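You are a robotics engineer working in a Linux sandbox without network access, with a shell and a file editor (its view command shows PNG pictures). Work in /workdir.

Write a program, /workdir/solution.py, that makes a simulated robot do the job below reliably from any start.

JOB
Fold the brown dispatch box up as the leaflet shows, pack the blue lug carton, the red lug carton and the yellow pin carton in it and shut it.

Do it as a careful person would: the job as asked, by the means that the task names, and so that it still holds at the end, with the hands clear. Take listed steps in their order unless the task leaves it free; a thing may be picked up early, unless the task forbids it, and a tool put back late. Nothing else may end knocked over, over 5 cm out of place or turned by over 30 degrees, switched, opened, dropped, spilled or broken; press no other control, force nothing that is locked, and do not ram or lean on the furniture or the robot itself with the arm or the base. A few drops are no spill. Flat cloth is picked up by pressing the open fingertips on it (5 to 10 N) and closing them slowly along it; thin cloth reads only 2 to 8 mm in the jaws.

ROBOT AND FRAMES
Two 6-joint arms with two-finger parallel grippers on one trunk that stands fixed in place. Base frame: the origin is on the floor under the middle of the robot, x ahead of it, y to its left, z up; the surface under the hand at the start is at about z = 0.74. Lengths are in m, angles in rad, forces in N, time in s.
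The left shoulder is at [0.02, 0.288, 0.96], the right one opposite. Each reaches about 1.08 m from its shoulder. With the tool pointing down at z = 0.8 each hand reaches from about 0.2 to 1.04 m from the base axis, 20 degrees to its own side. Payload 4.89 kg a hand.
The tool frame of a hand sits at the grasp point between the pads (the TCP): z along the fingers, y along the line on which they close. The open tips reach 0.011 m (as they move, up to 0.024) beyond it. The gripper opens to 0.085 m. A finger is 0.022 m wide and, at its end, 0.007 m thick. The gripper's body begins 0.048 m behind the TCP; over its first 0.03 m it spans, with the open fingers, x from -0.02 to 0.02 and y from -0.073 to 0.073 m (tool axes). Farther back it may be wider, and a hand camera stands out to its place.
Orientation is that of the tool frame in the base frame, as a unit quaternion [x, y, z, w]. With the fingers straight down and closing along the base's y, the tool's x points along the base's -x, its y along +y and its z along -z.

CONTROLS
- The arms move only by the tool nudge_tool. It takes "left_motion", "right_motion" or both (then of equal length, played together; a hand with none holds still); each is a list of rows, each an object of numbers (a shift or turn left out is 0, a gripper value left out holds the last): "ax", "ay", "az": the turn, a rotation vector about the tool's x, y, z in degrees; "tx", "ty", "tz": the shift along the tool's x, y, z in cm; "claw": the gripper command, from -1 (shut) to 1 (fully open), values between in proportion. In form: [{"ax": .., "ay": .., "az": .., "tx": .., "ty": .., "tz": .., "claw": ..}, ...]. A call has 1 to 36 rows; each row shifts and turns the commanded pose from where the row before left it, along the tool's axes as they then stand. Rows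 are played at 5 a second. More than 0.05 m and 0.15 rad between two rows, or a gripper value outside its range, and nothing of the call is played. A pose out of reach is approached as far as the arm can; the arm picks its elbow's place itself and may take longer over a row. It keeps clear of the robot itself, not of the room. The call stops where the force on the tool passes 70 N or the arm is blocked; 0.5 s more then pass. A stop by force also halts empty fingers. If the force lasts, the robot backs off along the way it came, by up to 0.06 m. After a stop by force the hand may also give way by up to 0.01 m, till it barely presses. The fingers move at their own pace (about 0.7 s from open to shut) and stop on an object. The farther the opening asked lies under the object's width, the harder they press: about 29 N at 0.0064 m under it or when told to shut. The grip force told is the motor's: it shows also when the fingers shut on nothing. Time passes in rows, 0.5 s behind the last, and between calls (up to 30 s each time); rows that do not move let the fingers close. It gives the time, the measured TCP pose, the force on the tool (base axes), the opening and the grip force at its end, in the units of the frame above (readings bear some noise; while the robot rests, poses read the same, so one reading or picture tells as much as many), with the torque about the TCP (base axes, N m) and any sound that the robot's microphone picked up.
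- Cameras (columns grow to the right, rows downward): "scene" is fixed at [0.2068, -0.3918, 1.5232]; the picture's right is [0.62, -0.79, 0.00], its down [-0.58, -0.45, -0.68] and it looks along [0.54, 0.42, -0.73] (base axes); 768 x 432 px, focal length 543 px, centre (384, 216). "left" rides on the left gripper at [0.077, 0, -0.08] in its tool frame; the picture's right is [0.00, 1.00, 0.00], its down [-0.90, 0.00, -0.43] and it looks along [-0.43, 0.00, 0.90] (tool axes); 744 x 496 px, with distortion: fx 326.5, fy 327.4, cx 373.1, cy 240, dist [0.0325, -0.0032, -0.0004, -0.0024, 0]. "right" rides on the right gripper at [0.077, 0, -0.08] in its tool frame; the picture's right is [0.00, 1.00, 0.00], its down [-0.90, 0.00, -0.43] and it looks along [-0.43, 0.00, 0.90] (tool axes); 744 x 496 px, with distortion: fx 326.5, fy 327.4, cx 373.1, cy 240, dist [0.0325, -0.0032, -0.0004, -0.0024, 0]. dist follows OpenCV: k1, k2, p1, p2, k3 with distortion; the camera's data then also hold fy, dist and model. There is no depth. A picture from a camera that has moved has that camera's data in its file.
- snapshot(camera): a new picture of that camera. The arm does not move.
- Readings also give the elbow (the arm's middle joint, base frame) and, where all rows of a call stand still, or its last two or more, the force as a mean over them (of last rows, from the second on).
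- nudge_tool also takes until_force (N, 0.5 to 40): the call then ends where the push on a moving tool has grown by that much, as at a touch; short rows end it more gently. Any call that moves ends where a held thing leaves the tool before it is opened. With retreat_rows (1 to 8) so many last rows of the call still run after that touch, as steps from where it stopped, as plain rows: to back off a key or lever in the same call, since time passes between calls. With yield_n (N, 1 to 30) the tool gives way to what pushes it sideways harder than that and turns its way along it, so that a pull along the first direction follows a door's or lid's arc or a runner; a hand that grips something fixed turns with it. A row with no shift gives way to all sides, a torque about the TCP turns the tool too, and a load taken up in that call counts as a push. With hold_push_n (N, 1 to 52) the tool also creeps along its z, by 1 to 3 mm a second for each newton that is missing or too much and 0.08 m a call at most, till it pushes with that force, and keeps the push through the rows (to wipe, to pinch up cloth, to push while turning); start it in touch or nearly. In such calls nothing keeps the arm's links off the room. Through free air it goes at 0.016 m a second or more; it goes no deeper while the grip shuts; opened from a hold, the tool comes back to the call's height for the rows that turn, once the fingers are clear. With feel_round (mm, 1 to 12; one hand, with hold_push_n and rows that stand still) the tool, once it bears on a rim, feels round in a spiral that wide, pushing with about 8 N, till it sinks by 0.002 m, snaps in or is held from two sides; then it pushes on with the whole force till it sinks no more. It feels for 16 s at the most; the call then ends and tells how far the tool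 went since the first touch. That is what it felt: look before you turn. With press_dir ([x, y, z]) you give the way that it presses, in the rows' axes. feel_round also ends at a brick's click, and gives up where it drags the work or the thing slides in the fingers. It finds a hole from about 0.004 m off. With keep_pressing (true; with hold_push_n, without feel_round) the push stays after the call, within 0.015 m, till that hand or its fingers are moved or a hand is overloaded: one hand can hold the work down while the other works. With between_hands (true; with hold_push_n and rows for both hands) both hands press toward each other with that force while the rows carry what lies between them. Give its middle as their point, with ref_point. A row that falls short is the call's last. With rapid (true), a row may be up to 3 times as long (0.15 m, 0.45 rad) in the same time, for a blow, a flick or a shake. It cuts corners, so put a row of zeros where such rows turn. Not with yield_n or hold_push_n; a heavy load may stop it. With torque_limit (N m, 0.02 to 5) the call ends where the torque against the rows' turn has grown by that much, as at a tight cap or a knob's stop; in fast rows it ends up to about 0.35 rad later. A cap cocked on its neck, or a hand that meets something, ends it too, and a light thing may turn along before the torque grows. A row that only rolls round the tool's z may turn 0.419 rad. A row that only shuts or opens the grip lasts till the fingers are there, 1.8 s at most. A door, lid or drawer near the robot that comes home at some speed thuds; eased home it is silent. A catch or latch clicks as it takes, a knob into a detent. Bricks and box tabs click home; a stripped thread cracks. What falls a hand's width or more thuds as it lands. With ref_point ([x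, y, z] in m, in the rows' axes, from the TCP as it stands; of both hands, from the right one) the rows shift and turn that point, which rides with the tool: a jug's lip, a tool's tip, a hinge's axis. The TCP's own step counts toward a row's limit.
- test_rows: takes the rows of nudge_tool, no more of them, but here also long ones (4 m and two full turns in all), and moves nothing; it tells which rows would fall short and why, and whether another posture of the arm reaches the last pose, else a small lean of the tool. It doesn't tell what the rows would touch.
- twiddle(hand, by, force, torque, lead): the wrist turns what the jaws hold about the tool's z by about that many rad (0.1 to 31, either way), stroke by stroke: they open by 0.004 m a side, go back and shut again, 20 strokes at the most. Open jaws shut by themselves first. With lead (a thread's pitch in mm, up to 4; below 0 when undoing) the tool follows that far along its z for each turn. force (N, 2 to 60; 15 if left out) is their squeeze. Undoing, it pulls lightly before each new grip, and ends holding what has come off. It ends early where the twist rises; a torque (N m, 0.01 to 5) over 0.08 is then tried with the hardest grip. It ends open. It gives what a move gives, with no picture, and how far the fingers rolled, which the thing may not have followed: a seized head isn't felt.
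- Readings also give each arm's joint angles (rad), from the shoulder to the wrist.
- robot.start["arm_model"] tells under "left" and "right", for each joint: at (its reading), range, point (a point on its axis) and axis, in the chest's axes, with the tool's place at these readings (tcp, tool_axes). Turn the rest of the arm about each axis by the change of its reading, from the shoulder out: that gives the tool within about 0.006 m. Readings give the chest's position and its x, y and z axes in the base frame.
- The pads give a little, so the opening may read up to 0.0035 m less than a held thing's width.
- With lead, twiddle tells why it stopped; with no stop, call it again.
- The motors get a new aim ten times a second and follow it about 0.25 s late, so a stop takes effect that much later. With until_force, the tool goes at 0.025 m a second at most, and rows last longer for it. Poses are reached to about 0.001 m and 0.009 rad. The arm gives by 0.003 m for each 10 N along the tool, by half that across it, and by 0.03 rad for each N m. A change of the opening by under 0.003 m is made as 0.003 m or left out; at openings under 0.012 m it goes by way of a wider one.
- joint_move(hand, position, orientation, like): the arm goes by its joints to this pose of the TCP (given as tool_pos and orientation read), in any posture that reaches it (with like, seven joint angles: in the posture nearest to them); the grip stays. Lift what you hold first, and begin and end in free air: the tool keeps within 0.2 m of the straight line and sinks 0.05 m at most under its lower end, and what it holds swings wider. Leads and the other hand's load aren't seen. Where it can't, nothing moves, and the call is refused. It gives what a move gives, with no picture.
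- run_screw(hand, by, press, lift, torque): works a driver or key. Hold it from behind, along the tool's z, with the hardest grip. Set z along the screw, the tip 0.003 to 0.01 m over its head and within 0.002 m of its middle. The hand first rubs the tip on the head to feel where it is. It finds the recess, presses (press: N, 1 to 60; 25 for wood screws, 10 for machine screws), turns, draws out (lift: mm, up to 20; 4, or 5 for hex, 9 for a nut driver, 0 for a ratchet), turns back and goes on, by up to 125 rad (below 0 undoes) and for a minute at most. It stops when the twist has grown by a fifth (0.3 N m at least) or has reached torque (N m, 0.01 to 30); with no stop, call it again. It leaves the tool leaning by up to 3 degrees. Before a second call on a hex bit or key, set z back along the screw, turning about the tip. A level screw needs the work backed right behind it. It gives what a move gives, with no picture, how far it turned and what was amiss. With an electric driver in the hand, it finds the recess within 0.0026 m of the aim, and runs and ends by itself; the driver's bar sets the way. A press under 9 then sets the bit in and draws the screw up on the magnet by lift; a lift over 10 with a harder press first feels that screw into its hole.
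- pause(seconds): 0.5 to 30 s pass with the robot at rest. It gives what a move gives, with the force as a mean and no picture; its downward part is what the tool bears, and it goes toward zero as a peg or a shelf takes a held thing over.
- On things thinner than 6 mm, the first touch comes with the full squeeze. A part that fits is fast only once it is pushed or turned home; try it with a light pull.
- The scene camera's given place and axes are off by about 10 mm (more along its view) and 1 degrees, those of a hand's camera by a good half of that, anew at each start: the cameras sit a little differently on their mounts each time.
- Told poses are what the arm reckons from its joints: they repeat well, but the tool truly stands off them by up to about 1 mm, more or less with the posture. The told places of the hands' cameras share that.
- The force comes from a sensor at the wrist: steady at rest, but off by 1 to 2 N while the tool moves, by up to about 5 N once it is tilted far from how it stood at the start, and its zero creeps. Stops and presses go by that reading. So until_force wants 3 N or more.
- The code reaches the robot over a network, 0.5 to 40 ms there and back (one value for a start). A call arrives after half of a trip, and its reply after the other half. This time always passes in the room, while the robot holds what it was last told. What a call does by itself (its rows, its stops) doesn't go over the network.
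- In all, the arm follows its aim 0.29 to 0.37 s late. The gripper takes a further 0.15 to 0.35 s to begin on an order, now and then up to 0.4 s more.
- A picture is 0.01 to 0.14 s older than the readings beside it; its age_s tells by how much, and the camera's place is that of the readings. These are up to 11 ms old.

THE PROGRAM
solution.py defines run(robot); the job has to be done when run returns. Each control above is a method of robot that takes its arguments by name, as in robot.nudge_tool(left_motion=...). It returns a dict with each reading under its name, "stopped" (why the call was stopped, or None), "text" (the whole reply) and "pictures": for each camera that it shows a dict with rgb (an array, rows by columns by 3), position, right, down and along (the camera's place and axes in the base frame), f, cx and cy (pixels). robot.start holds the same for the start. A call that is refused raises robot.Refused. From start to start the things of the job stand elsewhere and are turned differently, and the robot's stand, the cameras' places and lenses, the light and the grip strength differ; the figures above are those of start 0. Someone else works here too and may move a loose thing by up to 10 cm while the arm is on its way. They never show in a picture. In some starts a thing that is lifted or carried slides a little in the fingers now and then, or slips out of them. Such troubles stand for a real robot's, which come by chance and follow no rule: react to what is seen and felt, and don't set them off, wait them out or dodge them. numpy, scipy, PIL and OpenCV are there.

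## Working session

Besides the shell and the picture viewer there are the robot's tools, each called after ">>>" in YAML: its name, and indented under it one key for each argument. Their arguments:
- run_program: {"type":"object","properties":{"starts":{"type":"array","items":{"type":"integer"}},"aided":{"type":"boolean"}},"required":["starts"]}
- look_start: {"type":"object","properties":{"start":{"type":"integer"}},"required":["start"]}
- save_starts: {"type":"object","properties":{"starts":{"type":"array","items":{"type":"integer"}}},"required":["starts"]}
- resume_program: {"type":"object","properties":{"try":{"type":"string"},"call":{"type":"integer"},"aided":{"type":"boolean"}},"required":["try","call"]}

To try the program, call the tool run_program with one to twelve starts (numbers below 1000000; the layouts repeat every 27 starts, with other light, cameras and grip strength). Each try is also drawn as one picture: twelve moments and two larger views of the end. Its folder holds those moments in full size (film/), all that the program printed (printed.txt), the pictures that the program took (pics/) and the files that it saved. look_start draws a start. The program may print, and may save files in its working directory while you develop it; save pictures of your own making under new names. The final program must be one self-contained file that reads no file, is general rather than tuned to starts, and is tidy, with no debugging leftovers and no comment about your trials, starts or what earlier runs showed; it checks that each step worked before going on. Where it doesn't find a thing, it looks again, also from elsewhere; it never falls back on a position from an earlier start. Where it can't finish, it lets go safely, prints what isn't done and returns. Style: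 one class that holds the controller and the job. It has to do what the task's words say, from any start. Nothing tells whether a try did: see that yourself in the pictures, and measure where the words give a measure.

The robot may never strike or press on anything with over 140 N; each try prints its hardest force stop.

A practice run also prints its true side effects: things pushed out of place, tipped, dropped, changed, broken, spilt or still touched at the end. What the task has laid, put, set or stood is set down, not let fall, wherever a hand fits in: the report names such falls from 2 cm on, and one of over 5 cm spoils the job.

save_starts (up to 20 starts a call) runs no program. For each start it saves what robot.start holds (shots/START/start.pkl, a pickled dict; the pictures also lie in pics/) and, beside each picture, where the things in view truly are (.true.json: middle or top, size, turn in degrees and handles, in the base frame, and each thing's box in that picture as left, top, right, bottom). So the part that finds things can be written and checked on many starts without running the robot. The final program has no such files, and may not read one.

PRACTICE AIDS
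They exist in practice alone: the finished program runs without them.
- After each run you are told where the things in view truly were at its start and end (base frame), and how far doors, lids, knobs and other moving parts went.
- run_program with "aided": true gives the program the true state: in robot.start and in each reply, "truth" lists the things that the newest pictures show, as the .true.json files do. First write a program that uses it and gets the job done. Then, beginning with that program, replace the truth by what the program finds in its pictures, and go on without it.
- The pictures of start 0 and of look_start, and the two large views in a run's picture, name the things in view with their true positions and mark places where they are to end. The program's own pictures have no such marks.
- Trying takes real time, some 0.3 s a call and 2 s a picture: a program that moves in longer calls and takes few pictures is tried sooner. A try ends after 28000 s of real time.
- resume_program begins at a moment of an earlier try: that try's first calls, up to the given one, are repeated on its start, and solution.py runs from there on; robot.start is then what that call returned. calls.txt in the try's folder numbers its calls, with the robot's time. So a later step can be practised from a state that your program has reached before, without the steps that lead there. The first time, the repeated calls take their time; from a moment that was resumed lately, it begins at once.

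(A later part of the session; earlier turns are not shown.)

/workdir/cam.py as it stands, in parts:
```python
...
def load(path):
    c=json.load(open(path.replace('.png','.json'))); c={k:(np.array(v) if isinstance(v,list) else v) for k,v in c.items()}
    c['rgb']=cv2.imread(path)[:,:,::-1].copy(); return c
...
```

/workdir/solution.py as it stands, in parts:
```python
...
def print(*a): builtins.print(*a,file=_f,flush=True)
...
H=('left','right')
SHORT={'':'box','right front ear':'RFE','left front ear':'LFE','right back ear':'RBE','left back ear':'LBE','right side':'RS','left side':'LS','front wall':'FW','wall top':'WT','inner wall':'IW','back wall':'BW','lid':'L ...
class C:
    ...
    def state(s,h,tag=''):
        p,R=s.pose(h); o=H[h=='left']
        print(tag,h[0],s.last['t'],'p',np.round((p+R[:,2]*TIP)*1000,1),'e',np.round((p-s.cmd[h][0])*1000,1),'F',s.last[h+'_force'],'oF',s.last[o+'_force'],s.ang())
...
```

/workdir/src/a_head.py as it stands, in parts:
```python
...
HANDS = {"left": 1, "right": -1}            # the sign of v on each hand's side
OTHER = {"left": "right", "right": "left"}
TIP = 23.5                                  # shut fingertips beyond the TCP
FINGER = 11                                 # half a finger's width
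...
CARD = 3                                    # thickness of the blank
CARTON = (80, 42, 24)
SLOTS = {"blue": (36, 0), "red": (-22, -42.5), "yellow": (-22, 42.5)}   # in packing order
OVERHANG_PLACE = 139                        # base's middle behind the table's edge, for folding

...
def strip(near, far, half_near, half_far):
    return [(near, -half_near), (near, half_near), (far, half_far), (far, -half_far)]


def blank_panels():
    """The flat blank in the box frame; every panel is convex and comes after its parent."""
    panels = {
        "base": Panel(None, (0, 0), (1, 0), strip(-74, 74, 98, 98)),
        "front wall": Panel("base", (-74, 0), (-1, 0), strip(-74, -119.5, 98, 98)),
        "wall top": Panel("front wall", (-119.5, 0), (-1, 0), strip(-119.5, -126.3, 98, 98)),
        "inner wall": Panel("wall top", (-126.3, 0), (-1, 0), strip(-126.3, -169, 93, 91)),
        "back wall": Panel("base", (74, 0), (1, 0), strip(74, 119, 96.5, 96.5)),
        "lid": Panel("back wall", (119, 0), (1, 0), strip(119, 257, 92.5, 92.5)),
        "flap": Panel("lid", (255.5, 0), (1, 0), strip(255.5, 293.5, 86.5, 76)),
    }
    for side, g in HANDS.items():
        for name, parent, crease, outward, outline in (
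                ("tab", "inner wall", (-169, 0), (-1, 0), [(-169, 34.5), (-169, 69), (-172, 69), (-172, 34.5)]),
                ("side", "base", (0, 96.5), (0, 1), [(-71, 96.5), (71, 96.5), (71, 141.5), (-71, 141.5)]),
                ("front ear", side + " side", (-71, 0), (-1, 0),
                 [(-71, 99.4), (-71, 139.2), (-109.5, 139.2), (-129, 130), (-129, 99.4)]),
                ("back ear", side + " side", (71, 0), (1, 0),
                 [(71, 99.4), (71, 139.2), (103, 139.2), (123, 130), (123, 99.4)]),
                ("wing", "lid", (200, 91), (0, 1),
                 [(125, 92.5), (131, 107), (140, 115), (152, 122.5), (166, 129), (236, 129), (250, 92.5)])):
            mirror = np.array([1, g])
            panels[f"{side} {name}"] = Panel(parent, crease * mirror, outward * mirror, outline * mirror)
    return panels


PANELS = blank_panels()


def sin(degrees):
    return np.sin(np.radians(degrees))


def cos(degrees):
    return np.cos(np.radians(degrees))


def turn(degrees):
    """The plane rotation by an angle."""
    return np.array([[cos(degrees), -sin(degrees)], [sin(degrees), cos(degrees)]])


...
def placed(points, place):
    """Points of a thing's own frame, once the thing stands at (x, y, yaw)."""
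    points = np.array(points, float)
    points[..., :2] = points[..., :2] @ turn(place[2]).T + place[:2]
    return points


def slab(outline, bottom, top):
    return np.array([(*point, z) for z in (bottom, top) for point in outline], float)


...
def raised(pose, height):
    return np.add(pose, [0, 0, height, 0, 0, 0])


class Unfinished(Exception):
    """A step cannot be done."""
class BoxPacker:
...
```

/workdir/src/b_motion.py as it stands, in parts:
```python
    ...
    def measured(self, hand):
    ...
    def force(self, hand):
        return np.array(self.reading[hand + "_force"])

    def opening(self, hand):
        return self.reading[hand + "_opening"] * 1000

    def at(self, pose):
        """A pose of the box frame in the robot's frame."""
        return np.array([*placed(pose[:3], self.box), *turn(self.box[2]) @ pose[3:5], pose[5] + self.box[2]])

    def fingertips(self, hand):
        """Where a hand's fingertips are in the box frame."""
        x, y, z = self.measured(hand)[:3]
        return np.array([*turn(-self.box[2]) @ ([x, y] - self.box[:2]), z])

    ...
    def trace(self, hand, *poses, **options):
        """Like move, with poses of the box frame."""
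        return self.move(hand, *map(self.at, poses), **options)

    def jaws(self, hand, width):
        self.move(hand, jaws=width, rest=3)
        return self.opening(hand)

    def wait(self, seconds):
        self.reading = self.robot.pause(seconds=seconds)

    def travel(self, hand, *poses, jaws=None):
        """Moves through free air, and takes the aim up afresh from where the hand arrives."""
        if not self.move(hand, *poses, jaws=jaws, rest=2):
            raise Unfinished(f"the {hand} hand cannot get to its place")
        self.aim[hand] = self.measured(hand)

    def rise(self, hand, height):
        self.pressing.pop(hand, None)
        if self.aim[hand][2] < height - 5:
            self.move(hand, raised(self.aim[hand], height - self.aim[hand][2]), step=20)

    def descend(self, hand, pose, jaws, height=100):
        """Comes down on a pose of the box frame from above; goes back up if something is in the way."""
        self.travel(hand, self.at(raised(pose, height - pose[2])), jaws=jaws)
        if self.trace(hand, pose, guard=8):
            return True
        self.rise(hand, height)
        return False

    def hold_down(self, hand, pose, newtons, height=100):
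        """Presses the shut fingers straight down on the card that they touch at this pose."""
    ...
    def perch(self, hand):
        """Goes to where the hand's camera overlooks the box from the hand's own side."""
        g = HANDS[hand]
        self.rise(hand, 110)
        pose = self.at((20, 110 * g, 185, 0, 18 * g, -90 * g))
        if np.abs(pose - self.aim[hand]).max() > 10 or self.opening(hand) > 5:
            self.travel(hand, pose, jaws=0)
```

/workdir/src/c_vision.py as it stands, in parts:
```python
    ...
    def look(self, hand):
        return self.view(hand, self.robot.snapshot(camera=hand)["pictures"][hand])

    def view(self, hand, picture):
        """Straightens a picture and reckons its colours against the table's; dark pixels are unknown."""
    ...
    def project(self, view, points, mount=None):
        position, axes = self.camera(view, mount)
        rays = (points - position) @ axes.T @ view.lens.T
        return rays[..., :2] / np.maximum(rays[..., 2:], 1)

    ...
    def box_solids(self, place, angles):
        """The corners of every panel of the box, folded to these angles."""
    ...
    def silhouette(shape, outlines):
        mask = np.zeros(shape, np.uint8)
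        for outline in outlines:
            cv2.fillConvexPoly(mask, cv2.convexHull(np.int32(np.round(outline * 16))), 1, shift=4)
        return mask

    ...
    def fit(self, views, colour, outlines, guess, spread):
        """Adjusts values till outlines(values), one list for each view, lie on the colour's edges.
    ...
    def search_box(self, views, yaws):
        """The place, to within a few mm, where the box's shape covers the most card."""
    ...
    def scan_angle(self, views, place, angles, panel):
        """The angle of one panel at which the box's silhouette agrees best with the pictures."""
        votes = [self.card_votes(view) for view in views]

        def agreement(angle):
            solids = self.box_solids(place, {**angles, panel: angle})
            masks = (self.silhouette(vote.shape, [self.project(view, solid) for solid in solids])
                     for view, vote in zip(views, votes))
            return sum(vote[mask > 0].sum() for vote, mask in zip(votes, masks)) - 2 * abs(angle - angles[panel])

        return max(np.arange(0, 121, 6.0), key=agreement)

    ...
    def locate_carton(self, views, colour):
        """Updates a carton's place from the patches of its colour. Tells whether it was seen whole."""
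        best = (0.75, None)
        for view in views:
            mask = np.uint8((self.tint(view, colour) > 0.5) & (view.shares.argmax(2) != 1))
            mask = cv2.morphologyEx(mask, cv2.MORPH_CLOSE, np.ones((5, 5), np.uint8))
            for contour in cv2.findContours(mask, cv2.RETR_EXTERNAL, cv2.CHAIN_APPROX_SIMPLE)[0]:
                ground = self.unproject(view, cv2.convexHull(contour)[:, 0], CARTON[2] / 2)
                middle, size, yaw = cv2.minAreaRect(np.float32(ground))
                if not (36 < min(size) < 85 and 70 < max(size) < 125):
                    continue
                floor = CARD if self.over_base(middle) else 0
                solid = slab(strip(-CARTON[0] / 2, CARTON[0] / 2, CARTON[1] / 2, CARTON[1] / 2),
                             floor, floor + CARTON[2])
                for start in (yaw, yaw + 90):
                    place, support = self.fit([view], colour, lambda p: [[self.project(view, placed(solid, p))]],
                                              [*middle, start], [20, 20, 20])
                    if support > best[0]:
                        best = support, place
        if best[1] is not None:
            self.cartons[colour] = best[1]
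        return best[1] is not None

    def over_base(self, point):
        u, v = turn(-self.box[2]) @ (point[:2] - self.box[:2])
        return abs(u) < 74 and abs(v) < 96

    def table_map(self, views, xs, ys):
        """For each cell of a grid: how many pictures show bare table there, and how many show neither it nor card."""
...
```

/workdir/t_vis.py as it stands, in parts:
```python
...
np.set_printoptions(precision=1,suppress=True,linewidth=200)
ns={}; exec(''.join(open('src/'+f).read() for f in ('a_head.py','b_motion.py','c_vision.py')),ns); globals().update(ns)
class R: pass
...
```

```bash
cd /workdir/src && cat > d_find.py <<'EOF'

    # ---------------------------------------------------------------- finding things

    def calibrate(self, views):
        """Fits the flat blank's place together with how the two cameras sit on their mounts."""
        def outlines(values):
            solids = self.box_solids(values[:3], self.angles)
            mounts = dict(zip(HANDS, values[3:].reshape(2, 6)))
            return [[self.project(view, solid, mounts[view.hand]) for solid in solids] for view in views]

        values, support = self.fit(views, "card", outlines, [*self.box, *np.zeros(12)],
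                                   [50, 50, 20] + [6, 6, 6, 0.6, 0.6, 0.6] * 2)
        if support > 0.55:
            self.box, self.mount = values[:3], dict(zip(HANDS, values[3:].reshape(2, 6)))
        return support

    def look_from(self, hand, pose):
        """Takes a picture from a pose of the robot's frame, or from as near to it as the arm gets."""
        self.rise(hand, min(pose[2], 180))
        self.move(hand, pose, jaws=85, rest=2)
        return self.look(hand)

    def look_aside(self, hand, u=30, v=270):
        """Looks at the table on the hand's own side of the box."""
        g = HANDS[hand]
        return self.look_from(hand, [self.box[0] + u, self.box[1] + g * v, 260, -5, 0, -90 * g])

    def feel_table(self, hand):
        """Touches the blank's base to learn the table's height as this arm reckons it."""
        pose = (0, 40 * HANDS[hand], CARD + 15, 0, 0, -90 * HANDS[hand])
        if self.descend(hand, pose, 0) and not self.trace(hand, raised(pose, -28), step=2, guard=6):
            excess = self.measured(hand)[2] - CARD
            self.table[hand] += excess
            self.aim[hand][2] -= excess

    def find_blank(self):
        views = [self.view(hand, self.robot.start["pictures"][hand]) for hand in HANDS]
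        for x in (650, 780, 520, 650):
            self.box = self.search_box(views, np.arange(-60, 61, 3))
            if self.calibrate(views) > 0.55:
                for hand in HANDS:
                    self.look_aside(hand)
                views = []
                for hand, g in HANDS.items():
                    self.feel_table(hand)
                    for pose in ((-30, 60 * g, 120, 0, 0, -140 * g), (-60, 50 * g, 140, -15, 0, -40 * g),
                                 (30, 40 * g, 250, -10, 0, 10 * g), (20, 110 * g, 185, 0, 18 * g, -90 * g)):
                        views.append(self.look_from(hand, self.at(pose)))
                    views.append(self.look_aside(hand))
                self.box = self.search_box(views, self.box[2] + np.arange(-30, 31, 3))
                if self.calibrate(views) > 0.8 and self.locate_edge(views):
                    return
            views = [self.look_from(hand, [x, 200 * g, 330, 0, 0, -30 * g]) for hand, g in HANDS.items()]
        raise Unfinished("the flat blank and the table's edge cannot be made out")

    def survey(self, *panels):
        """Finds the box and these panels' angles with both cameras; looks from elsewhere if need be."""
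        for hand in HANDS:
            self.perch(hand)
        views = [self.look(hand) for hand in HANDS]
        for u, v in ((0, 170), (-100, 200), (80, 200)):
            if self.locate_box(views, *panels):
                return views
            views = [self.look_aside(hand, u, v) for hand in HANDS]
        if not self.locate_box(views, *panels):
            raise Unfinished("the box cannot be made out")
        return views

    def secure(self, hand, pose, newtons):
        """Holds the box down, and has the other hand's camera confirm that it lies as it was seen."""
        self.perch(OTHER[hand])
        before = self.box
        return (self.hold_down(hand, pose, newtons) and self.locate_box([self.look(OTHER[hand])])
                and np.abs(self.box - before).max() < 8)

    def scout(self, colour):
        """Looks for a carton all over the table."""
        for u, v in ((30, 270), (0, 150), (-60, 380), (170, 330)):
            for hand in sorted(HANDS, key=lambda hand: -HANDS[hand] * SLOTS[colour][1], reverse=colour == "blue"):
                if self.locate_carton([self.look_aside(hand, u, v)], colour):
                    return
        raise Unfinished(f"the {colour} carton is nowhere to be seen")

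    # ---------------------------------------------------------------- cartons

    def carton_pose(self, hand, place, height):
        """The hand's pose on a carton whose bottom is at this height.

        The fingers take it by its long faces, off its middle, so that they stay clear of its neighbours."""
        middle = -60 * HANDS[hand]
        spin = (place[2] - middle + 90) % 180 - 90 + middle
        return np.array([*place[:2] - turn(spin) @ [12, 0], height + 12, 0, 0, spin])

    def pick(self, colour):
        """Grips a carton where a close look shows it, and returns the hand."""
        for _ in range(8):
            if colour not in self.cartons:
                self.scout(colour)
            expected = self.cartons.pop(colour)
            hand = "left" if expected[1] > self.box[1] + 20 else "right"
            if abs(expected[1] - self.box[1]) < 200:
                self.look_aside(OTHER[hand])
            self.rise(hand, 110)
            self.travel(hand, self.carton_pose(hand, expected, 90), jaws=70)
            if not self.locate_carton([self.look(hand)], colour):
                continue
            place = self.cartons[colour]
            if np.hypot(*(place - expected)[:2]) > 12 or abs(sin(place[2] - expected[2])) > 0.2:
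                continue
            inside = self.over_base(place) and self.angles["front wall"] > 0
            pose = self.carton_pose(hand, place, CARD if inside else 0)
            self.travel(hand, raised(pose, 50 if inside else 30), jaws=52 if inside else 58)
            if self.move(hand, pose, guard=6) and self.jaws(hand, CARTON[1] - 2.5) and self.gripping(hand):
                return hand
            self.jaws(hand, 54)
            self.rise(hand, 110)
        raise Unfinished(f"the {colour} carton cannot be gripped")

    def gripping(self, hand):
        return self.reading[hand + "_grip_force"] > 6 and self.opening(hand) > 15

    def carry(self, hand, route, floor):
        """Carries the gripped carton along poses and sets it down below the last. Tells whether it did."""
        arrived = self.move(hand, *route, step=20, rest=1) and self.gripping(hand)
        if self.gripping(hand):
            self.move(hand, raised(self.aim[hand], floor + 9 - self.aim[hand][2]), step=4, guard=4)
        self.jaws(hand, CARTON[1] + 7)
        self.rise(hand, 110)
        return arrived

    def work_place(self):
        """Where the blank is folded: square to the table, its front overhanging, in reach of both arms."""
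        return np.array([self.edge + OVERHANG_PLACE, np.clip(self.box[1], -40, 10), 0])

    def work_space(self):
        """Convex areas of the table that the blank and the hands pass over low down."""
        goal = self.work_place()
        swept = [placed(strip(-185, 300, 172, 172), self.box + share * (goal - self.box)) for share in (0, 0.5, 1)]
        return [np.vstack(swept), placed([(135, -90), (255, -90), (255, -350), (135, -350)], goal)]

    def in_the_way(self, colour):
        outline = np.float32(placed(CARTON_OUTLINE, self.cartons[colour]))
        return any(cv2.intersectConvexConvex(cv2.convexHull(np.float32(area)), cv2.convexHull(outline))[0] > 0
                   for area in self.work_space())

    def free_spot(self, colour):
        """The nearest bare place for a carton outside the work space."""
        place, cell = self.cartons[colour], 4
        hand = "left" if place[1] > self.box[1] else "right"
        xs, ys = np.arange(self.edge - 20, 950, cell), np.arange(-700, 700, cell)
        views = [self.look_aside(hand), self.look_aside(hand, 30, 390)]

        def cells(*areas):
            return self.silhouette((len(xs), len(ys)), [(area - [xs[0], ys[0]])[:, ::-1] / cell for area in areas]) > 0

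        others = [placed(CARTON_OUTLINE, other) for name, other in self.cartons.items() if name != colour]
        free = (self.table_map(views, xs, ys)[0] > 0) | cells(placed(np.multiply(CARTON_OUTLINE, (1.4, 1.8)), place))
        free = cv2.medianBlur(np.uint8(free), 3) & ~cells(*self.work_space(), *others)
        rows, columns = np.nonzero(cv2.distanceTransform(np.pad(free, 1), cv2.DIST_L2, 5)[1:-1, 1:-1] * cell > 58)
        if not len(rows):
            raise Unfinished(f"there is no room to put the {colour} carton aside")
        nearest = np.argmin(np.hypot(xs[rows] - place[0], ys[columns] - place[1]))
        return np.array([xs[rows[nearest]], ys[columns[nearest]], place[2]])

    def clear_work_space(self):
        """Puts aside each carton that lies where the blank is going to be folded."""
        for _ in range(9):
            views = [self.look_aside(hand) for hand in HANDS]
            for colour in SLOTS:
                if not self.locate_carton(views, colour):
                    self.scout(colour)
            blocking = [colour for colour in SLOTS if self.in_the_way(colour)]
            if not blocking:
                return
            colour = max(blocking, key=lambda name: abs(self.cartons[name][1] - self.box[1]))
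            spot = self.free_spot(colour)
            hand = self.pick(colour)
            lifted = raised(self.aim[hand], CARTON[2] + 8)
            spot[2] = lifted[5]
            self.carry(hand, [lifted, self.carton_pose(hand, spot, CARTON[2] + 8)], 0)
        raise Unfinished("the cartons cannot be put out of the way")

    def packed(self, colour):
        """Whether a carton lies in the box, clear of where the wings and the flap come in."""
        corners = (placed(CARTON_OUTLINE, self.cartons[colour]) - self.box[:2]) @ turn(self.box[2])
        middle = corners.mean(0)
        return np.hypot(*middle - SLOTS[colour]) < 8 and np.all(np.abs(corners - [5, 0]) < [57, 86])

    def pack(self, colour):
        for _ in range(5):
            self.survey("back wall")
            hand = self.pick(colour)
            slot = np.array([*placed(SLOTS[colour], self.box), self.box[2] + 90])
            above = self.carton_pose(hand, slot, 55)
            route = [raised(self.aim[hand], above[2] - self.aim[hand][2]), above]
            if not self.over_base(self.aim[hand]):
                route.insert(1, np.array([*placed((0, 180 * HANDS[hand]), self.box), *above[2:]]))
            self.carry(hand, route, CARD)
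            self.travel(hand, self.aim[hand], jaws=85)
            self.cartons.pop(colour)
            if self.locate_carton([self.look(hand)], colour) and self.packed(colour):
                return
        raise Unfinished(f"the {colour} carton does not come to lie in the box")
EOF
cat > e_fold.py <<'EOF'

    # ---------------------------------------------------------------- folding

    def crease(self, hand, name, crease, length, spin, peak, dwell):
        """Folds a panel that lies on the table beyond its goal, since it springs back by two fifths."""
        crease, outward = np.array(crease, float), np.array(PANELS[name].outward)

        def pose(distance, z):
            return (*crease + distance * outward, z, 0, 0, spin)

        def on_edge(angle, squeeze, lower=0):
            return pose(FINGER + (length - squeeze) * cos(angle), (length - squeeze) * sin(angle) - lower)

        def on_face(angle, gap=0):
            if angle <= 90:
                return pose(FINGER - 1 + length * cos(angle) + 1.5 * sin(angle) + gap,
                            np.clip(length * sin(angle) - 12, -0.5, length - 18) + gap / 2)
            return pose(FINGER + (length - 9) * cos(angle) + 1.5 * sin(angle) + gap,
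                        1.5 + (length - 9) * sin(angle) - 1.5 * cos(angle) + gap / 2)

        if not self.descend(hand, pose(length + 17, 10), 0):
            return
        if self.angles[name] < 14:
            # Pressed against the cut edge, the finger lifts it by friction, far enough to get under it.
            self.trace(hand, on_edge(0, -5, 1.5), step=4)
            zero = self.force(hand)
            for _ in range(3):
                self.trace(hand, on_edge(0, 9, 1.5), step=4, rest=1)
                crease += outward * np.clip((self.fingertips(hand)[:2] - crease) @ outward - FINGER - length, -6, 6)
                if np.hypot(*(self.force(hand) - zero)[:2]) > 12:
                    break
            self.trace(hand, on_edge(0, 9, 1.5), *(on_edge(angle, 9) for angle in (15, 30, 45)))
            self.trace(hand, on_edge(45, -10, 1), on_edge(20, -10, 5))
        self.trace(hand, on_edge(0, -5))
        self.trace(hand, *map(on_face, [*range(10, peak, 10), peak]), step=8, rest=2)
        self.wait(dwell)
        self.trace(hand, *(on_face(angle, 4) for angle in range(130, 40, -20) if angle < peak),
                   pose(length + 5, 30), step=12)

    def fold_panel(self, hand, name, holder, least, *crease):
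        """Creases a panel while the other hand holds the box down, till it stands at `least` degrees."""
        ears = [ear for ear, panel in PANELS.items() if panel.parent == name]
        for _ in range(4):
            if self.secure(OTHER[hand], holder, 34):
                self.crease(hand, name, *crease)
                self.angles[name] = least
            self.survey(name, *ears)
            if self.angles[name] >= least + 1:
                return
        raise Unfinished(f"the {name} does not stay up")

    def fold_sides(self):
        self.survey()
        for hand, g in HANDS.items():
            self.fold_panel(hand, hand + " side", (0, -40 * g, 6, 0, -15 * g, 90 * g), 80,
                            (0, 96.5 * g), 45, -90 * g, 162, 12)

    def pinch(self, hand, pose, jaws, height=100):
        """Takes one thickness of card between the fingers."""
        if self.descend(hand, pose, jaws, height):
            if 1.5 < self.jaws(hand, 0) < 5:
                return True
            self.let_go(hand, jaws, height)
        return False

    def let_go(self, hand, jaws, height=100):
        self.jaws(hand, jaws)
        self.rise(hand, height)

    def move_to_edge(self):
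        """Slides the blank by a side to where a finger gets under its front."""
        goal, grip = self.work_place(), (0, -96.5, 23.5, 0, 0, 0)
        for _ in range(4):
            if self.pinch("right", grip, 34):
                self.angles["right side"], self.box = 90, goal
                self.trace("right", grip, step=10)
                self.let_go("right", 34)
            self.survey()
            if np.all(np.abs(self.box - goal) < [6, 15, 3]):
                return
        raise Unfinished("the blank cannot be brought to the table's edge")

    def fold_ear(self, hand, name):
        """Pinches an ear, folds it far in and sets it square on the way back."""
        g, end = HANDS[hand], PANELS[name].outward[0]

        def pose(angle, aside=0):
            return (end * (71 + 39 * cos(angle)), g * (96.2 - 39 * sin(angle) + aside), 21.5,
                    0, -g, -g * (90 - end * (90 - angle)))

        start = max(self.angles[name], -5)
        if not self.descend(hand, pose(start, 10 if start < 0 else 0), 76):
            return False
        self.trace(hand, pose(start), jaws=0, step=2, rest=5)
        folded = 1.5 < self.opening(hand) < 5
        if folded:
            folded = self.trace(hand, *map(pose, np.linspace(start, 153, 21)), rest=1)
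            self.angles[name] = 0.58 * (90 + end * (-g * (self.aim[hand][5] - self.box[2]) - 90))
        if folded:
            self.wait(16)
            folded = self.trace(hand, *map(pose, np.linspace(153, 89, 10))) and self.opening(hand) > 1.5
        self.let_go(hand, 25, 90)
        return folded

    def fold_ears(self):
        for hand, g in HANDS.items():
            ears = [hand + " front ear", hand + " back ear"]
            for _ in range(4):
                if self.secure(OTHER[hand], (0, -50 * g, 8.5, 0, -30 * g, 90 * g), 17):
                    while ears and self.fold_ear(hand, ears[0]):
                        self.angles.update({ears.pop(0): 90, hand + " side": 91})
                self.survey()
                if not ears:
                    break
            else:
                raise Unfinished(f"the {ears[0]} cannot be folded in")

    def roll_wall(self, v):
        """Lifts the overhanging front with a finger and rolls it over the ears."""
        def pose(u, z, lean=0):
            return u, v, z, -lean, 0, 90

        self.travel("right", self.at(pose(-200, 80)), self.at(pose(-195, -22, 45)), jaws=0)
        lift = [pose(-74 - 80 * cos(angle) - 7 * sin(angle), 80 * sin(angle) - 5 * cos(angle), lean)
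                for angle, lean in ((30, 40), (45, 30), (60, 20), (75, 10), (88, 0))]
        over = [pose(u, z) for u, z in ((-72, 81), (-62, 79), (-52, 74), (-44, 66), (-39, 56), (-36, 46), (-37, 38))]
        self.trace("right", pose(-168, -22, 45), pose(-166, -5, 45), pose(-160, 15, 45), *lift, step=10)
        self.trace("right", *over, pose(-40, 30), step=4)
        self.wait(8)
        self.trace("right", pose(-38, 36), pose(-40, 56), pose(-52, 74), pose(-72, 84), pose(-130, 84), step=10)

    def crimp_wall(self, v):
        """Closes the jaws round the rolled wall till it lies double. Tells whether it does."""
        def pose(u, z, width, lean):
            """The near fingertip is at (u, z); the fingers draw back a little as they open."""
            short = TIP + 33.2 - np.sqrt(57 ** 2 - (width / 2 - 6.5) ** 2)
            du, dz = turn(lean) @ (width / 2, -short)
            return u + du, v, z + dz, -lean, 0, 90

        self.travel("right", self.at(pose(-150, 60, 85, 45)), jaws=85)
        self.trace("right", pose(-125, 24, 85, 45))
        self.trace("right", pose(-96, 22, 85, 45), pose(-85, 26, 85, 50), pose(-75, 28, 85, 55), step=5)
        for z, width, lean in ((28, 72, 55), (28, 60, 53), (27, 52, 45), (25, 47, 32), (22, 43, 20),
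                               (18, 36, 10), (15, 28, 4), (14, 20, 0), (14, 14, 0), (14, 8, 0)):
            for _ in range(3):      # the card sliding along the pads may be taken for a slip, which ends the move
                if self.trace("right", pose(-75, z, width, lean), jaws=width, step=3, rest=2):
                    break
        for _ in range(3):
            self.jaws("right", 26)
            self.trace("right", pose(-75.5, 7, 24, 0), step=4)
            self.trace("right", pose(-75.5, 7, 13, 0), step=3, jaws=0, rest=4)
            if 7 < self.opening("right") < 12:
                break
        double = 7 < self.opening("right") < 12
        self.let_go("right", 30)
        return double

    def press_tabs(self, v):
        """Presses on the wall's top, which puts its tabs in their slots. Tells whether they hold it down."""
        if not self.descend("right", (-70.6, v, 56, 0, 0, 90), 0):
            return False
        self.trace("right", (-70.6, v, 39, 0, 0, 90), step=2, rest=2)
        seated = abs(self.fingertips("right")[2] - 48) < 2.5
        self.rise("right", 100)
        return seated

    def fold_front_wall(self):
        for _ in range(4):
            locked = False
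            if self.secure("left", (15, 28, 7, 20, 5, -155), 26):
                if self.angles["front wall"] < 30:
                    self.roll_wall(-22)
                locked = self.crimp_wall(-22) and self.press_tabs(-22)
                self.angles.update({"front wall": 90, "wall top": 90, "inner wall": 90} if locked else
                                   {"front wall": 50, "wall top": 58, "inner wall": 10})
            self.survey("front wall", "wall top")
            if locked and self.angles["front wall"] > 80:
                return
        raise Unfinished("the front wall does not lock")

    @staticmethod
    def rocked(pose, u, angle):
        """A pose of the box frame, turned about the line across the table at u; positive lifts the front."""
        du, z = turn(-angle) @ (pose[0] - u, pose[2])
        return u + du, pose[1], z, pose[3] + angle, *pose[4:]

    def raise_back_wall(self):
        """Tips the box forward to get a finger under the lid, and folds lid and back wall up together."""
        def under_lid(angle, v=-112):
            return 74 + 126 * cos(angle) + 9 * sin(angle), v, 1.5 + 126 * sin(angle) - 26 * cos(angle), 0, -45, 90

        for _ in range(4):
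            if self.pinch("left", SIDE_GRIP, 34):
                self.angles["left side"] = 90
                self.travel("right", self.at((200, -190, 110, 0, -45, 90)))
                if self.trace("left", *(self.rocked(SIDE_GRIP, -75, -angle) for angle in (5, 10, 14)), step=10):
                    self.trace("right", (195, -150, 50, 0, -45, 90), (195, -140, 30, 0, -45, 90),
                               (195, -112, 30, 0, -45, 90), under_lid(24))
                    self.trace("left", *(self.rocked(SIDE_GRIP, -75, -angle) for angle in (10, 5, 0)),
                               raised(SIDE_GRIP, -3), step=5)
                    self.trace("right", *map(under_lid, range(30, 97, 6)), step=10)
                    self.wait(3)
                    self.trace("right", *map(under_lid, (85, 70, 55, 40, 30)), under_lid(30, -162), step=20)
                    self.angles["back wall"] = 40
                self.let_go("left", 34)
                self.travel("right", self.at((150, -210, 150, 0, -18, 90)))
            self.survey("back wall")
            if self.angles["back wall"] > 28:
                return
        raise Unfinished("the back wall does not come up")

    def rock(self, on_lid, x):
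        """Rocks the box back till its lid lies on the table, or forward onto its base, and slides it to x."""
        for _ in range(4):
            tilts = np.linspace(0, self.angles["back wall"] + 2 * on_lid, 6)
            poses = [self.rocked(SIDE_GRIP, 74, tilt) for tilt in tilts]
            if self.pinch("left", poses[-1 if self.on_lid else 0], 34, 170):
                # It is slid while it lies on its lid, since its base may overhang the table's edge.
                held = self.on_lid or self.trace("left", *poses, step=12)
                if held:
                    self.box, self.on_lid = np.array([x, self.box[1], 0]), True
                    held = self.trace("left", poses[-1], step=12)
                if held and not on_lid:
                    self.trace("left", *poses[::-1], step=12)
                    self.on_lid = False
                self.let_go("left", 34, 170)
            self.survey("back wall")
            if self.on_lid == on_lid and abs(self.box[0] - x) < 15:
                return
        raise Unfinished("the box cannot be rocked " + ("onto its lid" if on_lid else "back onto its base"))

    def fold_wings_and_flap(self):
        self.rock(True, max(self.edge - 30, min(self.box[0], 540)))
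        for hand, g in HANDS.items():
            self.fold_panel(hand, hand + " wing", (190, -40 * g, 6, 0, -18 * g, 90 * g), 82,
                            (200, 91 * g), 38, -90 * g, 155, 12)
        self.fold_panel("right", "flap", (180, 35, 7, 0, 22, -90), 35, (255.5, -35), 38, 0, 92, 0.5)
        self.rock(False, max(self.edge + 105, 600))

    # ---------------------------------------------------------------- shutting

    def swing_lid(self, v):
        """Pulls the lid forward from behind its ridge, then walks the finger over it and down the flap."""
        def ray(angle, length):
            return length * np.array([cos(angle), sin(angle)])

        def pose(point, lean=0):
            return point[0], v, point[1], -lean, 0, 0

        wall, lid = self.angles["back wall"], self.angles["back wall"] + self.angles["lid"]
        ridge = ray(wall, 45) + ray(lid, 138)
        first, radius = np.degrees(np.arctan2(ridge[1], ridge[0])), np.hypot(*ridge)

        def behind_ridge(angle, gap=0):
            lean = max(0, 75 - angle) * 0.4
            return pose((74 + FINGER + gap + 0.3 * lean, -14.5) + ray(angle, radius) + ray(angle - 90, 1.5), lean)

        def on_lid(ajar, along):
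            return pose((75.5 + FINGER, 46.5) + ray(180 - ajar, along) + ray(90 - ajar, 1.5))

        def on_flap(ajar, bend, along, hinge):
            return pose((hinge - FINGER, 46.5) + ray(180 - ajar, 136.5) + ray(180 - ajar + bend, along)
                        + ray(90 - ajar + bend, 1.5))

        hook = behind_ridge(first, 18)
        self.travel("right", self.at((hook[0] - 40, -110, 240, *hook[3:])))
        if not self.descend("right", hook, 0, 240):
            return None
        self.trace("right", *map(behind_ridge, np.linspace(first, 100, 10)), step=12)
        self.trace("right", *(on_lid(*spot) for spot in ((65, 118), (55, 115), (45, 115), (35, 120), (25, 128), (25, 138))),
                   np.subtract(on_lid(25, 138), (2 * FINGER, 0, 0, 0, 0, 0)), step=8)
        self.trace("right", on_flap(26, 50, 10, 74), on_flap(27, 50, 25, 74), on_flap(27, 65, 25, 76),
                   on_flap(27, 80, 25, 78), *(on_flap(ajar, 102, 25, 79) for ajar in (25, 21, 17, 13)), step=4)
        return on_flap(13, 102, 25, 79)

    def press_lid(self, last, v):
        """Presses the lid down gently, its flap inside the front wall. Tells whether it went all the way."""
        self.trace("right", np.add(last, (-14, 0, 2, 0, 0, 0)), np.add(last, (-14, 0, 40, 0, 0, 0)),
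                   (-45, v, 92, 0, 0, 0), step=10)
        return self.trace("right", (-45, v, 48, 0, 0, 0), step=3, guard=12)

    def shut_lid(self):
        for _ in range(4):
            self.survey("back wall", "lid")
            if self.secure("left", (-78, 86, 54, 0, 45, 0), 13):
                last = self.swing_lid(-25)
                shut = last is not None and self.press_lid(last, -25)
                self.angles.update({"back wall": 88, "lid": 91, "flap": 88})
                self.survey("back wall", "lid")
                if shut and self.angles["back wall"] + self.angles["lid"] > 172:
                    return
                self.angles["flap"] = 50
        raise Unfinished("the lid does not stay shut")

    # ---------------------------------------------------------------- the job

    def steps(self):
        return [("finding the blank", self.find_blank),
                ("making room", self.clear_work_space),
                ("folding up the sides", self.fold_sides),
                ("bringing the blank to the table's edge", self.move_to_edge),
                ("folding in the ears", self.fold_ears),
                ("rolling and locking the front wall", self.fold_front_wall),
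                ("raising the back wall", self.raise_back_wall),
                ("folding the wings and the flap", self.fold_wings_and_flap),
                *((f"packing the {colour} carton", lambda colour=colour: self.pack(colour)) for colour in SLOTS),
                ("shutting the lid", self.shut_lid)]

    def withdraw(self):
        """Sets down what a hand may still hold, and takes both hands clear."""
        for hand in HANDS:
            if self.gripping(hand):
                self.move(hand, raised(self.aim[hand], 9 - self.aim[hand][2]), step=4, guard=4)
            if self.aim[hand][2] < 175:
                self.let_go(hand, self.opening(hand) + 10, 185)

    def run(self):
        steps = self.steps()
        for number, (_, step) in enumerate(steps):
            try:
                step()
            except (Unfinished, self.robot.Refused) as trouble:
                print(f"Stopped: {trouble}. Not done: {'; '.join(name for name, _ in steps[number:])}.")
                break
        else:
            print("The box is folded, packed and shut.")
        self.withdraw()


def run(robot):
    BoxPacker(robot).run()
EOF
python3 - <<'EOF'
s=open('a_head.py').read()
s=s.replace("PANELS = blank_panels()\n","PANELS = blank_panels()\nCARTON_OUTLINE = strip(-CARTON[0] / 2, CARTON[0] / 2, CARTON[1] / 2, CARTON[1] / 2)\n")
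s=s.replace("OVERHANG_PLACE = 139 ","SIDE_GRIP = (-15, 96.5, 22, -22, 0, 0)      # the left hand's pose on the left side, to tip the box\nOVERHANG_PLACE = 139 ")
open('a_head.py','w').write(s)
s=open('c_vision.py').read()
s=s.replace("""                solid = slab(strip(-CARTON[0] / 2, CARTON[0] / 2, CARTON[1] / 2, CARTON[1] / 2),
                             floor, floor + CARTON[2])
""","""                solid = slab(CARTON_OUTLINE, floor, floor + CARTON[2])
""")
s=s.replace("return max(np.arange(0, 121, 6.0), key=agreement)","return max(np.arange(-60 if panel.endswith(\"ear\") else 0, 121, 6.0), key=agreement)")
open('c_vision.py','w').write(s)
EOF
cat > z_dev.py <<'EOF'


# ======================= development only =======================
import builtins, pickle, base64, time, sys
np.set_printoptions(precision=1, suppress=True, linewidth=220)
_log = open('log.txt', 'w')
def L(*a): builtins.print(*a, file=_log, flush=True)
SHORT = {'': 'box', 'right front ear': 'RFE', 'left front ear': 'LFE', 'right back ear': 'RBE', 'left back ear': 'LBE', 'right side': 'RS', 'left side': 'LS', 'front wall': 'FW', 'wall top': 'WT', 'inner wall': 'IW', 'back wall': 'BW', 'lid': 'LID', 'lid flap': 'FLAP', 'flap': 'FLAP', 'right lid wing': 'RW', 'left lid wing': 'LW', 'right wing': 'RW', 'left wing': 'LW', 'inside': 'in'}
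class Proxy:
    def __init__(s, robot, n):
        s._r, s.n, s.start, s.Refused, s.T, s.t, s.age = robot, n, robot.start, robot.Refused, {}, robot.start.get('t'), {}
        s.upd(robot.start)
    def upd(s, r):
        s.t = r.get('t', s.t)
        for t in r.get('truth') or []:
            n = t['name']; n = SHORT.get(n[19:], n) if n.startswith('brown disp') else n.split()[0]
            s.T[n] = t; s.age[n] = s.n
    def __getattr__(s, k):
        def f(**kw):
            r = getattr(s._r, k)(**kw); s.n += 1; s.upd(r)
            extra = [l for l in r['text'].split('\n') if l and not l.startswith(('t:', 'left_', 'right_', 'chest', 'stops so far', 'left joints allow', 'right joints allow'))]
            if extra and k != 'snapshot': L('    >>', s.n, [e[:120] if 'changed by as much' not in e else 'touch' for e in extra])
            return r
        return f
class Dev(BoxPacker):
    def ang(s):
        p = s.robot
        return ' '.join(f"{n}={t['now']:.0f}" for n, t in sorted(p.T.items()) if 'now' in t and abs(t['now']) > 0.6 and p.age[n] >= p.n - 1)
    def err(s):
        t = s.robot.T.get('box')
        if not t or s.robot.age['box'] < s.robot.n - 12: return ''
        if s.on_lid and 'LID' in s.robot.T:
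            return 'errlid %s' % (placed((119, 0), s.box) - np.array(s.robot.T['LID']['pivot'][:2]) * 1000)
        return 'err %s' % (s.box - [t['centre'][0] * 1000, t['centre'][1] * 1000, t['yaw'] + 90])
    def move(s, hand, *poses, **kw):
        ok = BoxPacker.move(s, hand, *poses, **kw)
        f = sys._getframe(1)
        while f.f_code.co_name in ('trace', 'travel', 'jaws', 'rise', 'descend', 'let_go', 'look_from'): f = f.f_back
        L('  m', s.robot.n, hand[0], f.f_code.co_name, 'ok' if ok else 'STOP', 'p', s.fingertips(hand), 'e', (s.measured(hand) - s.aim[hand]), 'F', s.force(hand), 'oF', s.force(OTHER[hand])[2], 'w %.1f %.0f' % (s.opening(hand), s.reading[hand + '_grip_force']), s.ang())
        return ok
    def fit_box(s, views, place, panels):
        r = BoxPacker.fit_box(s, views, place, panels); s.sup = r[0]; s.sups = getattr(s, 'sups', []) + [round(float(r[0]), 2)]; return r
    def locate_box(s, views, *panels):
        s.sups = []; ok = BoxPacker.locate_box(s, views, *panels)
        L(' box', s.robot.n, len(views), ok, s.sups, s.box, 'LIDDOWN' * s.on_lid, s.err(), {SHORT[p]: round(float(s.angles[p])) for p in panels}, '|', s.ang()); return ok
    def calibrate(s, views):
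        r = BoxPacker.calibrate(s, views); L(' cal', s.robot.n, '%.2f' % r, s.box, s.err(), s.mount, s.table); return r
    def locate_edge(s, views):
        r = BoxPacker.locate_edge(s, views); L(' edge', r, s.edge); return r
    def locate_carton(s, views, colour):
        ok = BoxPacker.locate_carton(s, views, colour); t = s.robot.T.get(colour); e = ''
        if ok and t:
            e = s.cartons[colour] - [t['centre'][0] * 1000, t['centre'][1] * 1000, t['yaw'] + 90]; e[2] = (e[2] + 90) % 180 - 90
        c = s.cartons.get(colour)
        L(' carton', s.robot.n, colour, ok, c, 'uv', '' if c is None else (c[:2] - s.box[:2]) @ turn(s.box[2]), 'err', e, t and (t['centre'][2], t['tilt'])); return ok
    def steps(s):
        def wrap(k, name, f):
            def g():
                st = {a: b for a, b in s.__dict__.items() if a not in ('robot', 'reading')}
                pickle.dump((k, s.robot.n, st), open('state%d.pkl' % k, 'wb'))
                L('STEP', k, name, 'call', s.robot.n, 't', s.robot.t)
                try: f()
                except Unfinished as e: L('UNFINISHED', e); raise
            return name, g
        return [wrap(k, *x) for k, x in enumerate(BoxPacker.steps(s))][FIRST:LAST + 1]
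def run(robot):
    global FIRST
    n = 0; FIRST = 0
    if STATE: FIRST, n, st = pickle.loads(base64.b64decode(STATE))
    d = Dev(Proxy(robot, n))
    if STATE: d.__dict__.update(st)
    if 'experiment' in globals(): return experiment(d)
    d.run()
    if d.robot.T:
        for h in HANDS: d.look(h)
    L('END', d.robot.n, 't', d.robot.t, d.ang())
EOF
cd /workdir; cat > build.py <<'EOF'
"""build.py final | build.py LAST [state.pkl] [experiment.py]"""
import sys,base64
src=''.join(open('/workdir/src/'+f).read() for f in ('a_head.py','b_motion.py','c_vision.py','d_find.py','e_fold.py'))
if sys.argv[1]!='final':
    st=[a for a in sys.argv[2:] if a.endswith('.pkl')]; ex=[a for a in sys.argv[2:] if a.endswith('.py')]
    src+=open('/workdir/src/z_dev.py').read()+'LAST=%s\nSTATE=%r\n'%(sys.argv[1],base64.b64encode(open(st[0],'rb').read()) if st else None)
    if ex: src+=open(ex[0]).read()
    if st:
        import pickle; print('resume at step,call',pickle.load(open(st[0],'rb'))[:2])
compile(src,'s','exec'); open('/workdir/solution.py','w').write(src); print(len(src.split('\n')),'lines')
EOF
python3 build.py 3; python3 - <<'EOF'
import json,numpy as np
for k in range(27):
    T={}
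    for cam in ('scene','left','right'):
        d=json.load(open(f'/workdir/shots/{k}/pics/000_{cam}.true.json'))
        for t in d.get('things',d): T[t['name']]=t
    b=T['brown dispatch box']; o=f"{k} {b['centre'][:2]} {b['yaw']+90}"
    for n,y in (('blue lug carton',-.42),('red lug carton',-.42),('yellow pin carton',.42)):
        c=T[n]['centre']; o+=' %s(%.2f,%.2f) r%.2f'%(n[0],c[0],c[1],np.hypot(c[0]-.06,c[1]-y))
    print(o)
EOF
```

```text
1095 lines
0 [0.72, -0.027] -18.0 b(0.65,-0.32) r0.59 r(0.86,-0.27) r0.81 y(0.73,0.20) r0.71
1 [0.725, -0.069] 16.0 b(0.58,-0.29) r0.53 r(0.78,-0.29) r0.73 y(0.74,0.16) r0.73
2 [0.68, 0.066] -12.0 b(0.62,-0.15) r0.62 r(0.80,-0.18) r0.78 y(0.65,0.34) r0.59
3 [0.712, -0.073] 0.0 b(0.68,-0.27) r0.64 r(0.81,-0.30) r0.76 y(0.78,0.18) r0.76
4 [0.668, -0.035] 8.0 b(0.60,-0.24) r0.57 r(0.76,-0.25) r0.72 y(0.72,0.20) r0.69
5 [0.649, -0.052] -5.0 b(0.53,-0.28) r0.49 r(0.67,-0.26) r0.63 y(0.60,0.19) r0.58
6 [0.727, 0.025] -27.0 b(0.64,-0.22) r0.61 r(0.75,-0.21) r0.72 y(0.67,0.28) r0.62
7 [0.663, -0.129] 23.0 b(0.53,-0.32) r0.48 r(0.74,-0.36) r0.68 y(0.65,0.11) r0.67
8 [0.65, -0.023] -9.0 b(0.61,-0.23) r0.58 r(0.73,-0.24) r0.69 y(0.68,0.22) r0.65
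9 [0.74, 0.019] 29.0 b(0.59,-0.27) r0.55 r(0.76,-0.27) r0.71 y(0.69,0.20) r0.67
10 [0.732, 0.013] 15.0 b(0.75,-0.19) r0.73 r(0.91,-0.13) r0.90 y(0.81,0.34) r0.75
11 [0.734, -0.119] -5.0 b(0.63,-0.33) r0.58 r(0.81,-0.35) r0.76 y(0.71,0.10) r0.72
12 [0.716, -0.06] -19.0 b(0.67,-0.28) r0.62 r(0.79,-0.27) r0.75 y(0.75,0.17) r0.73
13 [0.701, -0.025] 18.0 b(0.62,-0.23) r0.59 r(0.74,-0.24) r0.70 y(0.72,0.22) r0.69
14 [0.729, -0.062] -17.0 b(0.66,-0.32) r0.61 r(0.76,-0.28) r0.71 y(0.74,0.17) r0.72
15 [0.676, -0.015] 32.0 b(0.53,-0.22) r0.51 r(0.72,-0.21) r0.70 y(0.62,0.29) r0.57
16 [0.608, -0.165] -13.0 b(0.53,-0.34) r0.48 r(0.69,-0.37) r0.63 y(0.61,0.10) r0.64
17 [0.726, -0.161] 17.0 b(0.72,-0.36) r0.67 r(0.90,-0.39) r0.84 y(0.80,0.12) r0.80
18 [0.748, 0.022] -8.0 b(0.65,-0.20) r0.63 r(0.76,-0.20) r0.73 y(0.69,0.26) r0.65
19 [0.737, -0.081] 14.0 b(0.65,-0.30) r0.61 r(0.79,-0.34) r0.74 y(0.73,0.19) r0.71
20 [0.575, -0.178] -4.0 b(0.57,-0.39) r0.51 r(0.69,-0.36) r0.63 y(0.65,0.12) r0.66
21 [0.689, -0.096] 10.0 b(0.67,-0.30) r0.62 r(0.81,-0.31) r0.76 y(0.73,0.15) r0.72
22 [0.625, 0.046] -5.0 b(0.55,-0.19) r0.54 r(0.75,-0.19) r0.73 y(0.67,0.27) r0.62
23 [0.732, -0.11] 24.0 b(0.57,-0.31) r0.52 r(0.73,-0.31) r0.68 y(0.71,0.17) r0.70
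24 [0.635, 0.052] 24.0 b(0.60,-0.16) r0.60 r(0.77,-0.14) r0.77 y(0.75,0.34) r0.70
25 [0.728, -0.129] 18.0 b(0.64,-0.32) r0.59 r(0.82,-0.34) r0.76 y(0.74,0.10) r0.75
26 [0.595, -0.051] 16.0 b(0.56,-0.27) r0.52 r(0.67,-0.33) r0.61 y(0.64,0.20) r0.62
```

```bash
cd /workdir; wc -l src/*.py solution.py; tail -3 solution.py; cat > lg <<'EOF'
#!/bin/bash
# lg RUNPREFIX [grep regex]
for d in /workdir/runs/$1*; do echo "== $(basename $d)"; grep -E "${2:-.}" $d/log.txt | cut -c1-${W:-210}; done
EOF
chmod +x lg
```

```text
   121 src/a_head.py
   115 src/b_motion.py
   246 src/c_vision.py
   203 src/d_find.py
   331 src/e_fold.py
    76 src/z_dev.py
  1094 solution.py
  2186 total
    L('END', d.robot.n, 't', d.robot.t, d.ang())
LAST=3
STATE=None
```

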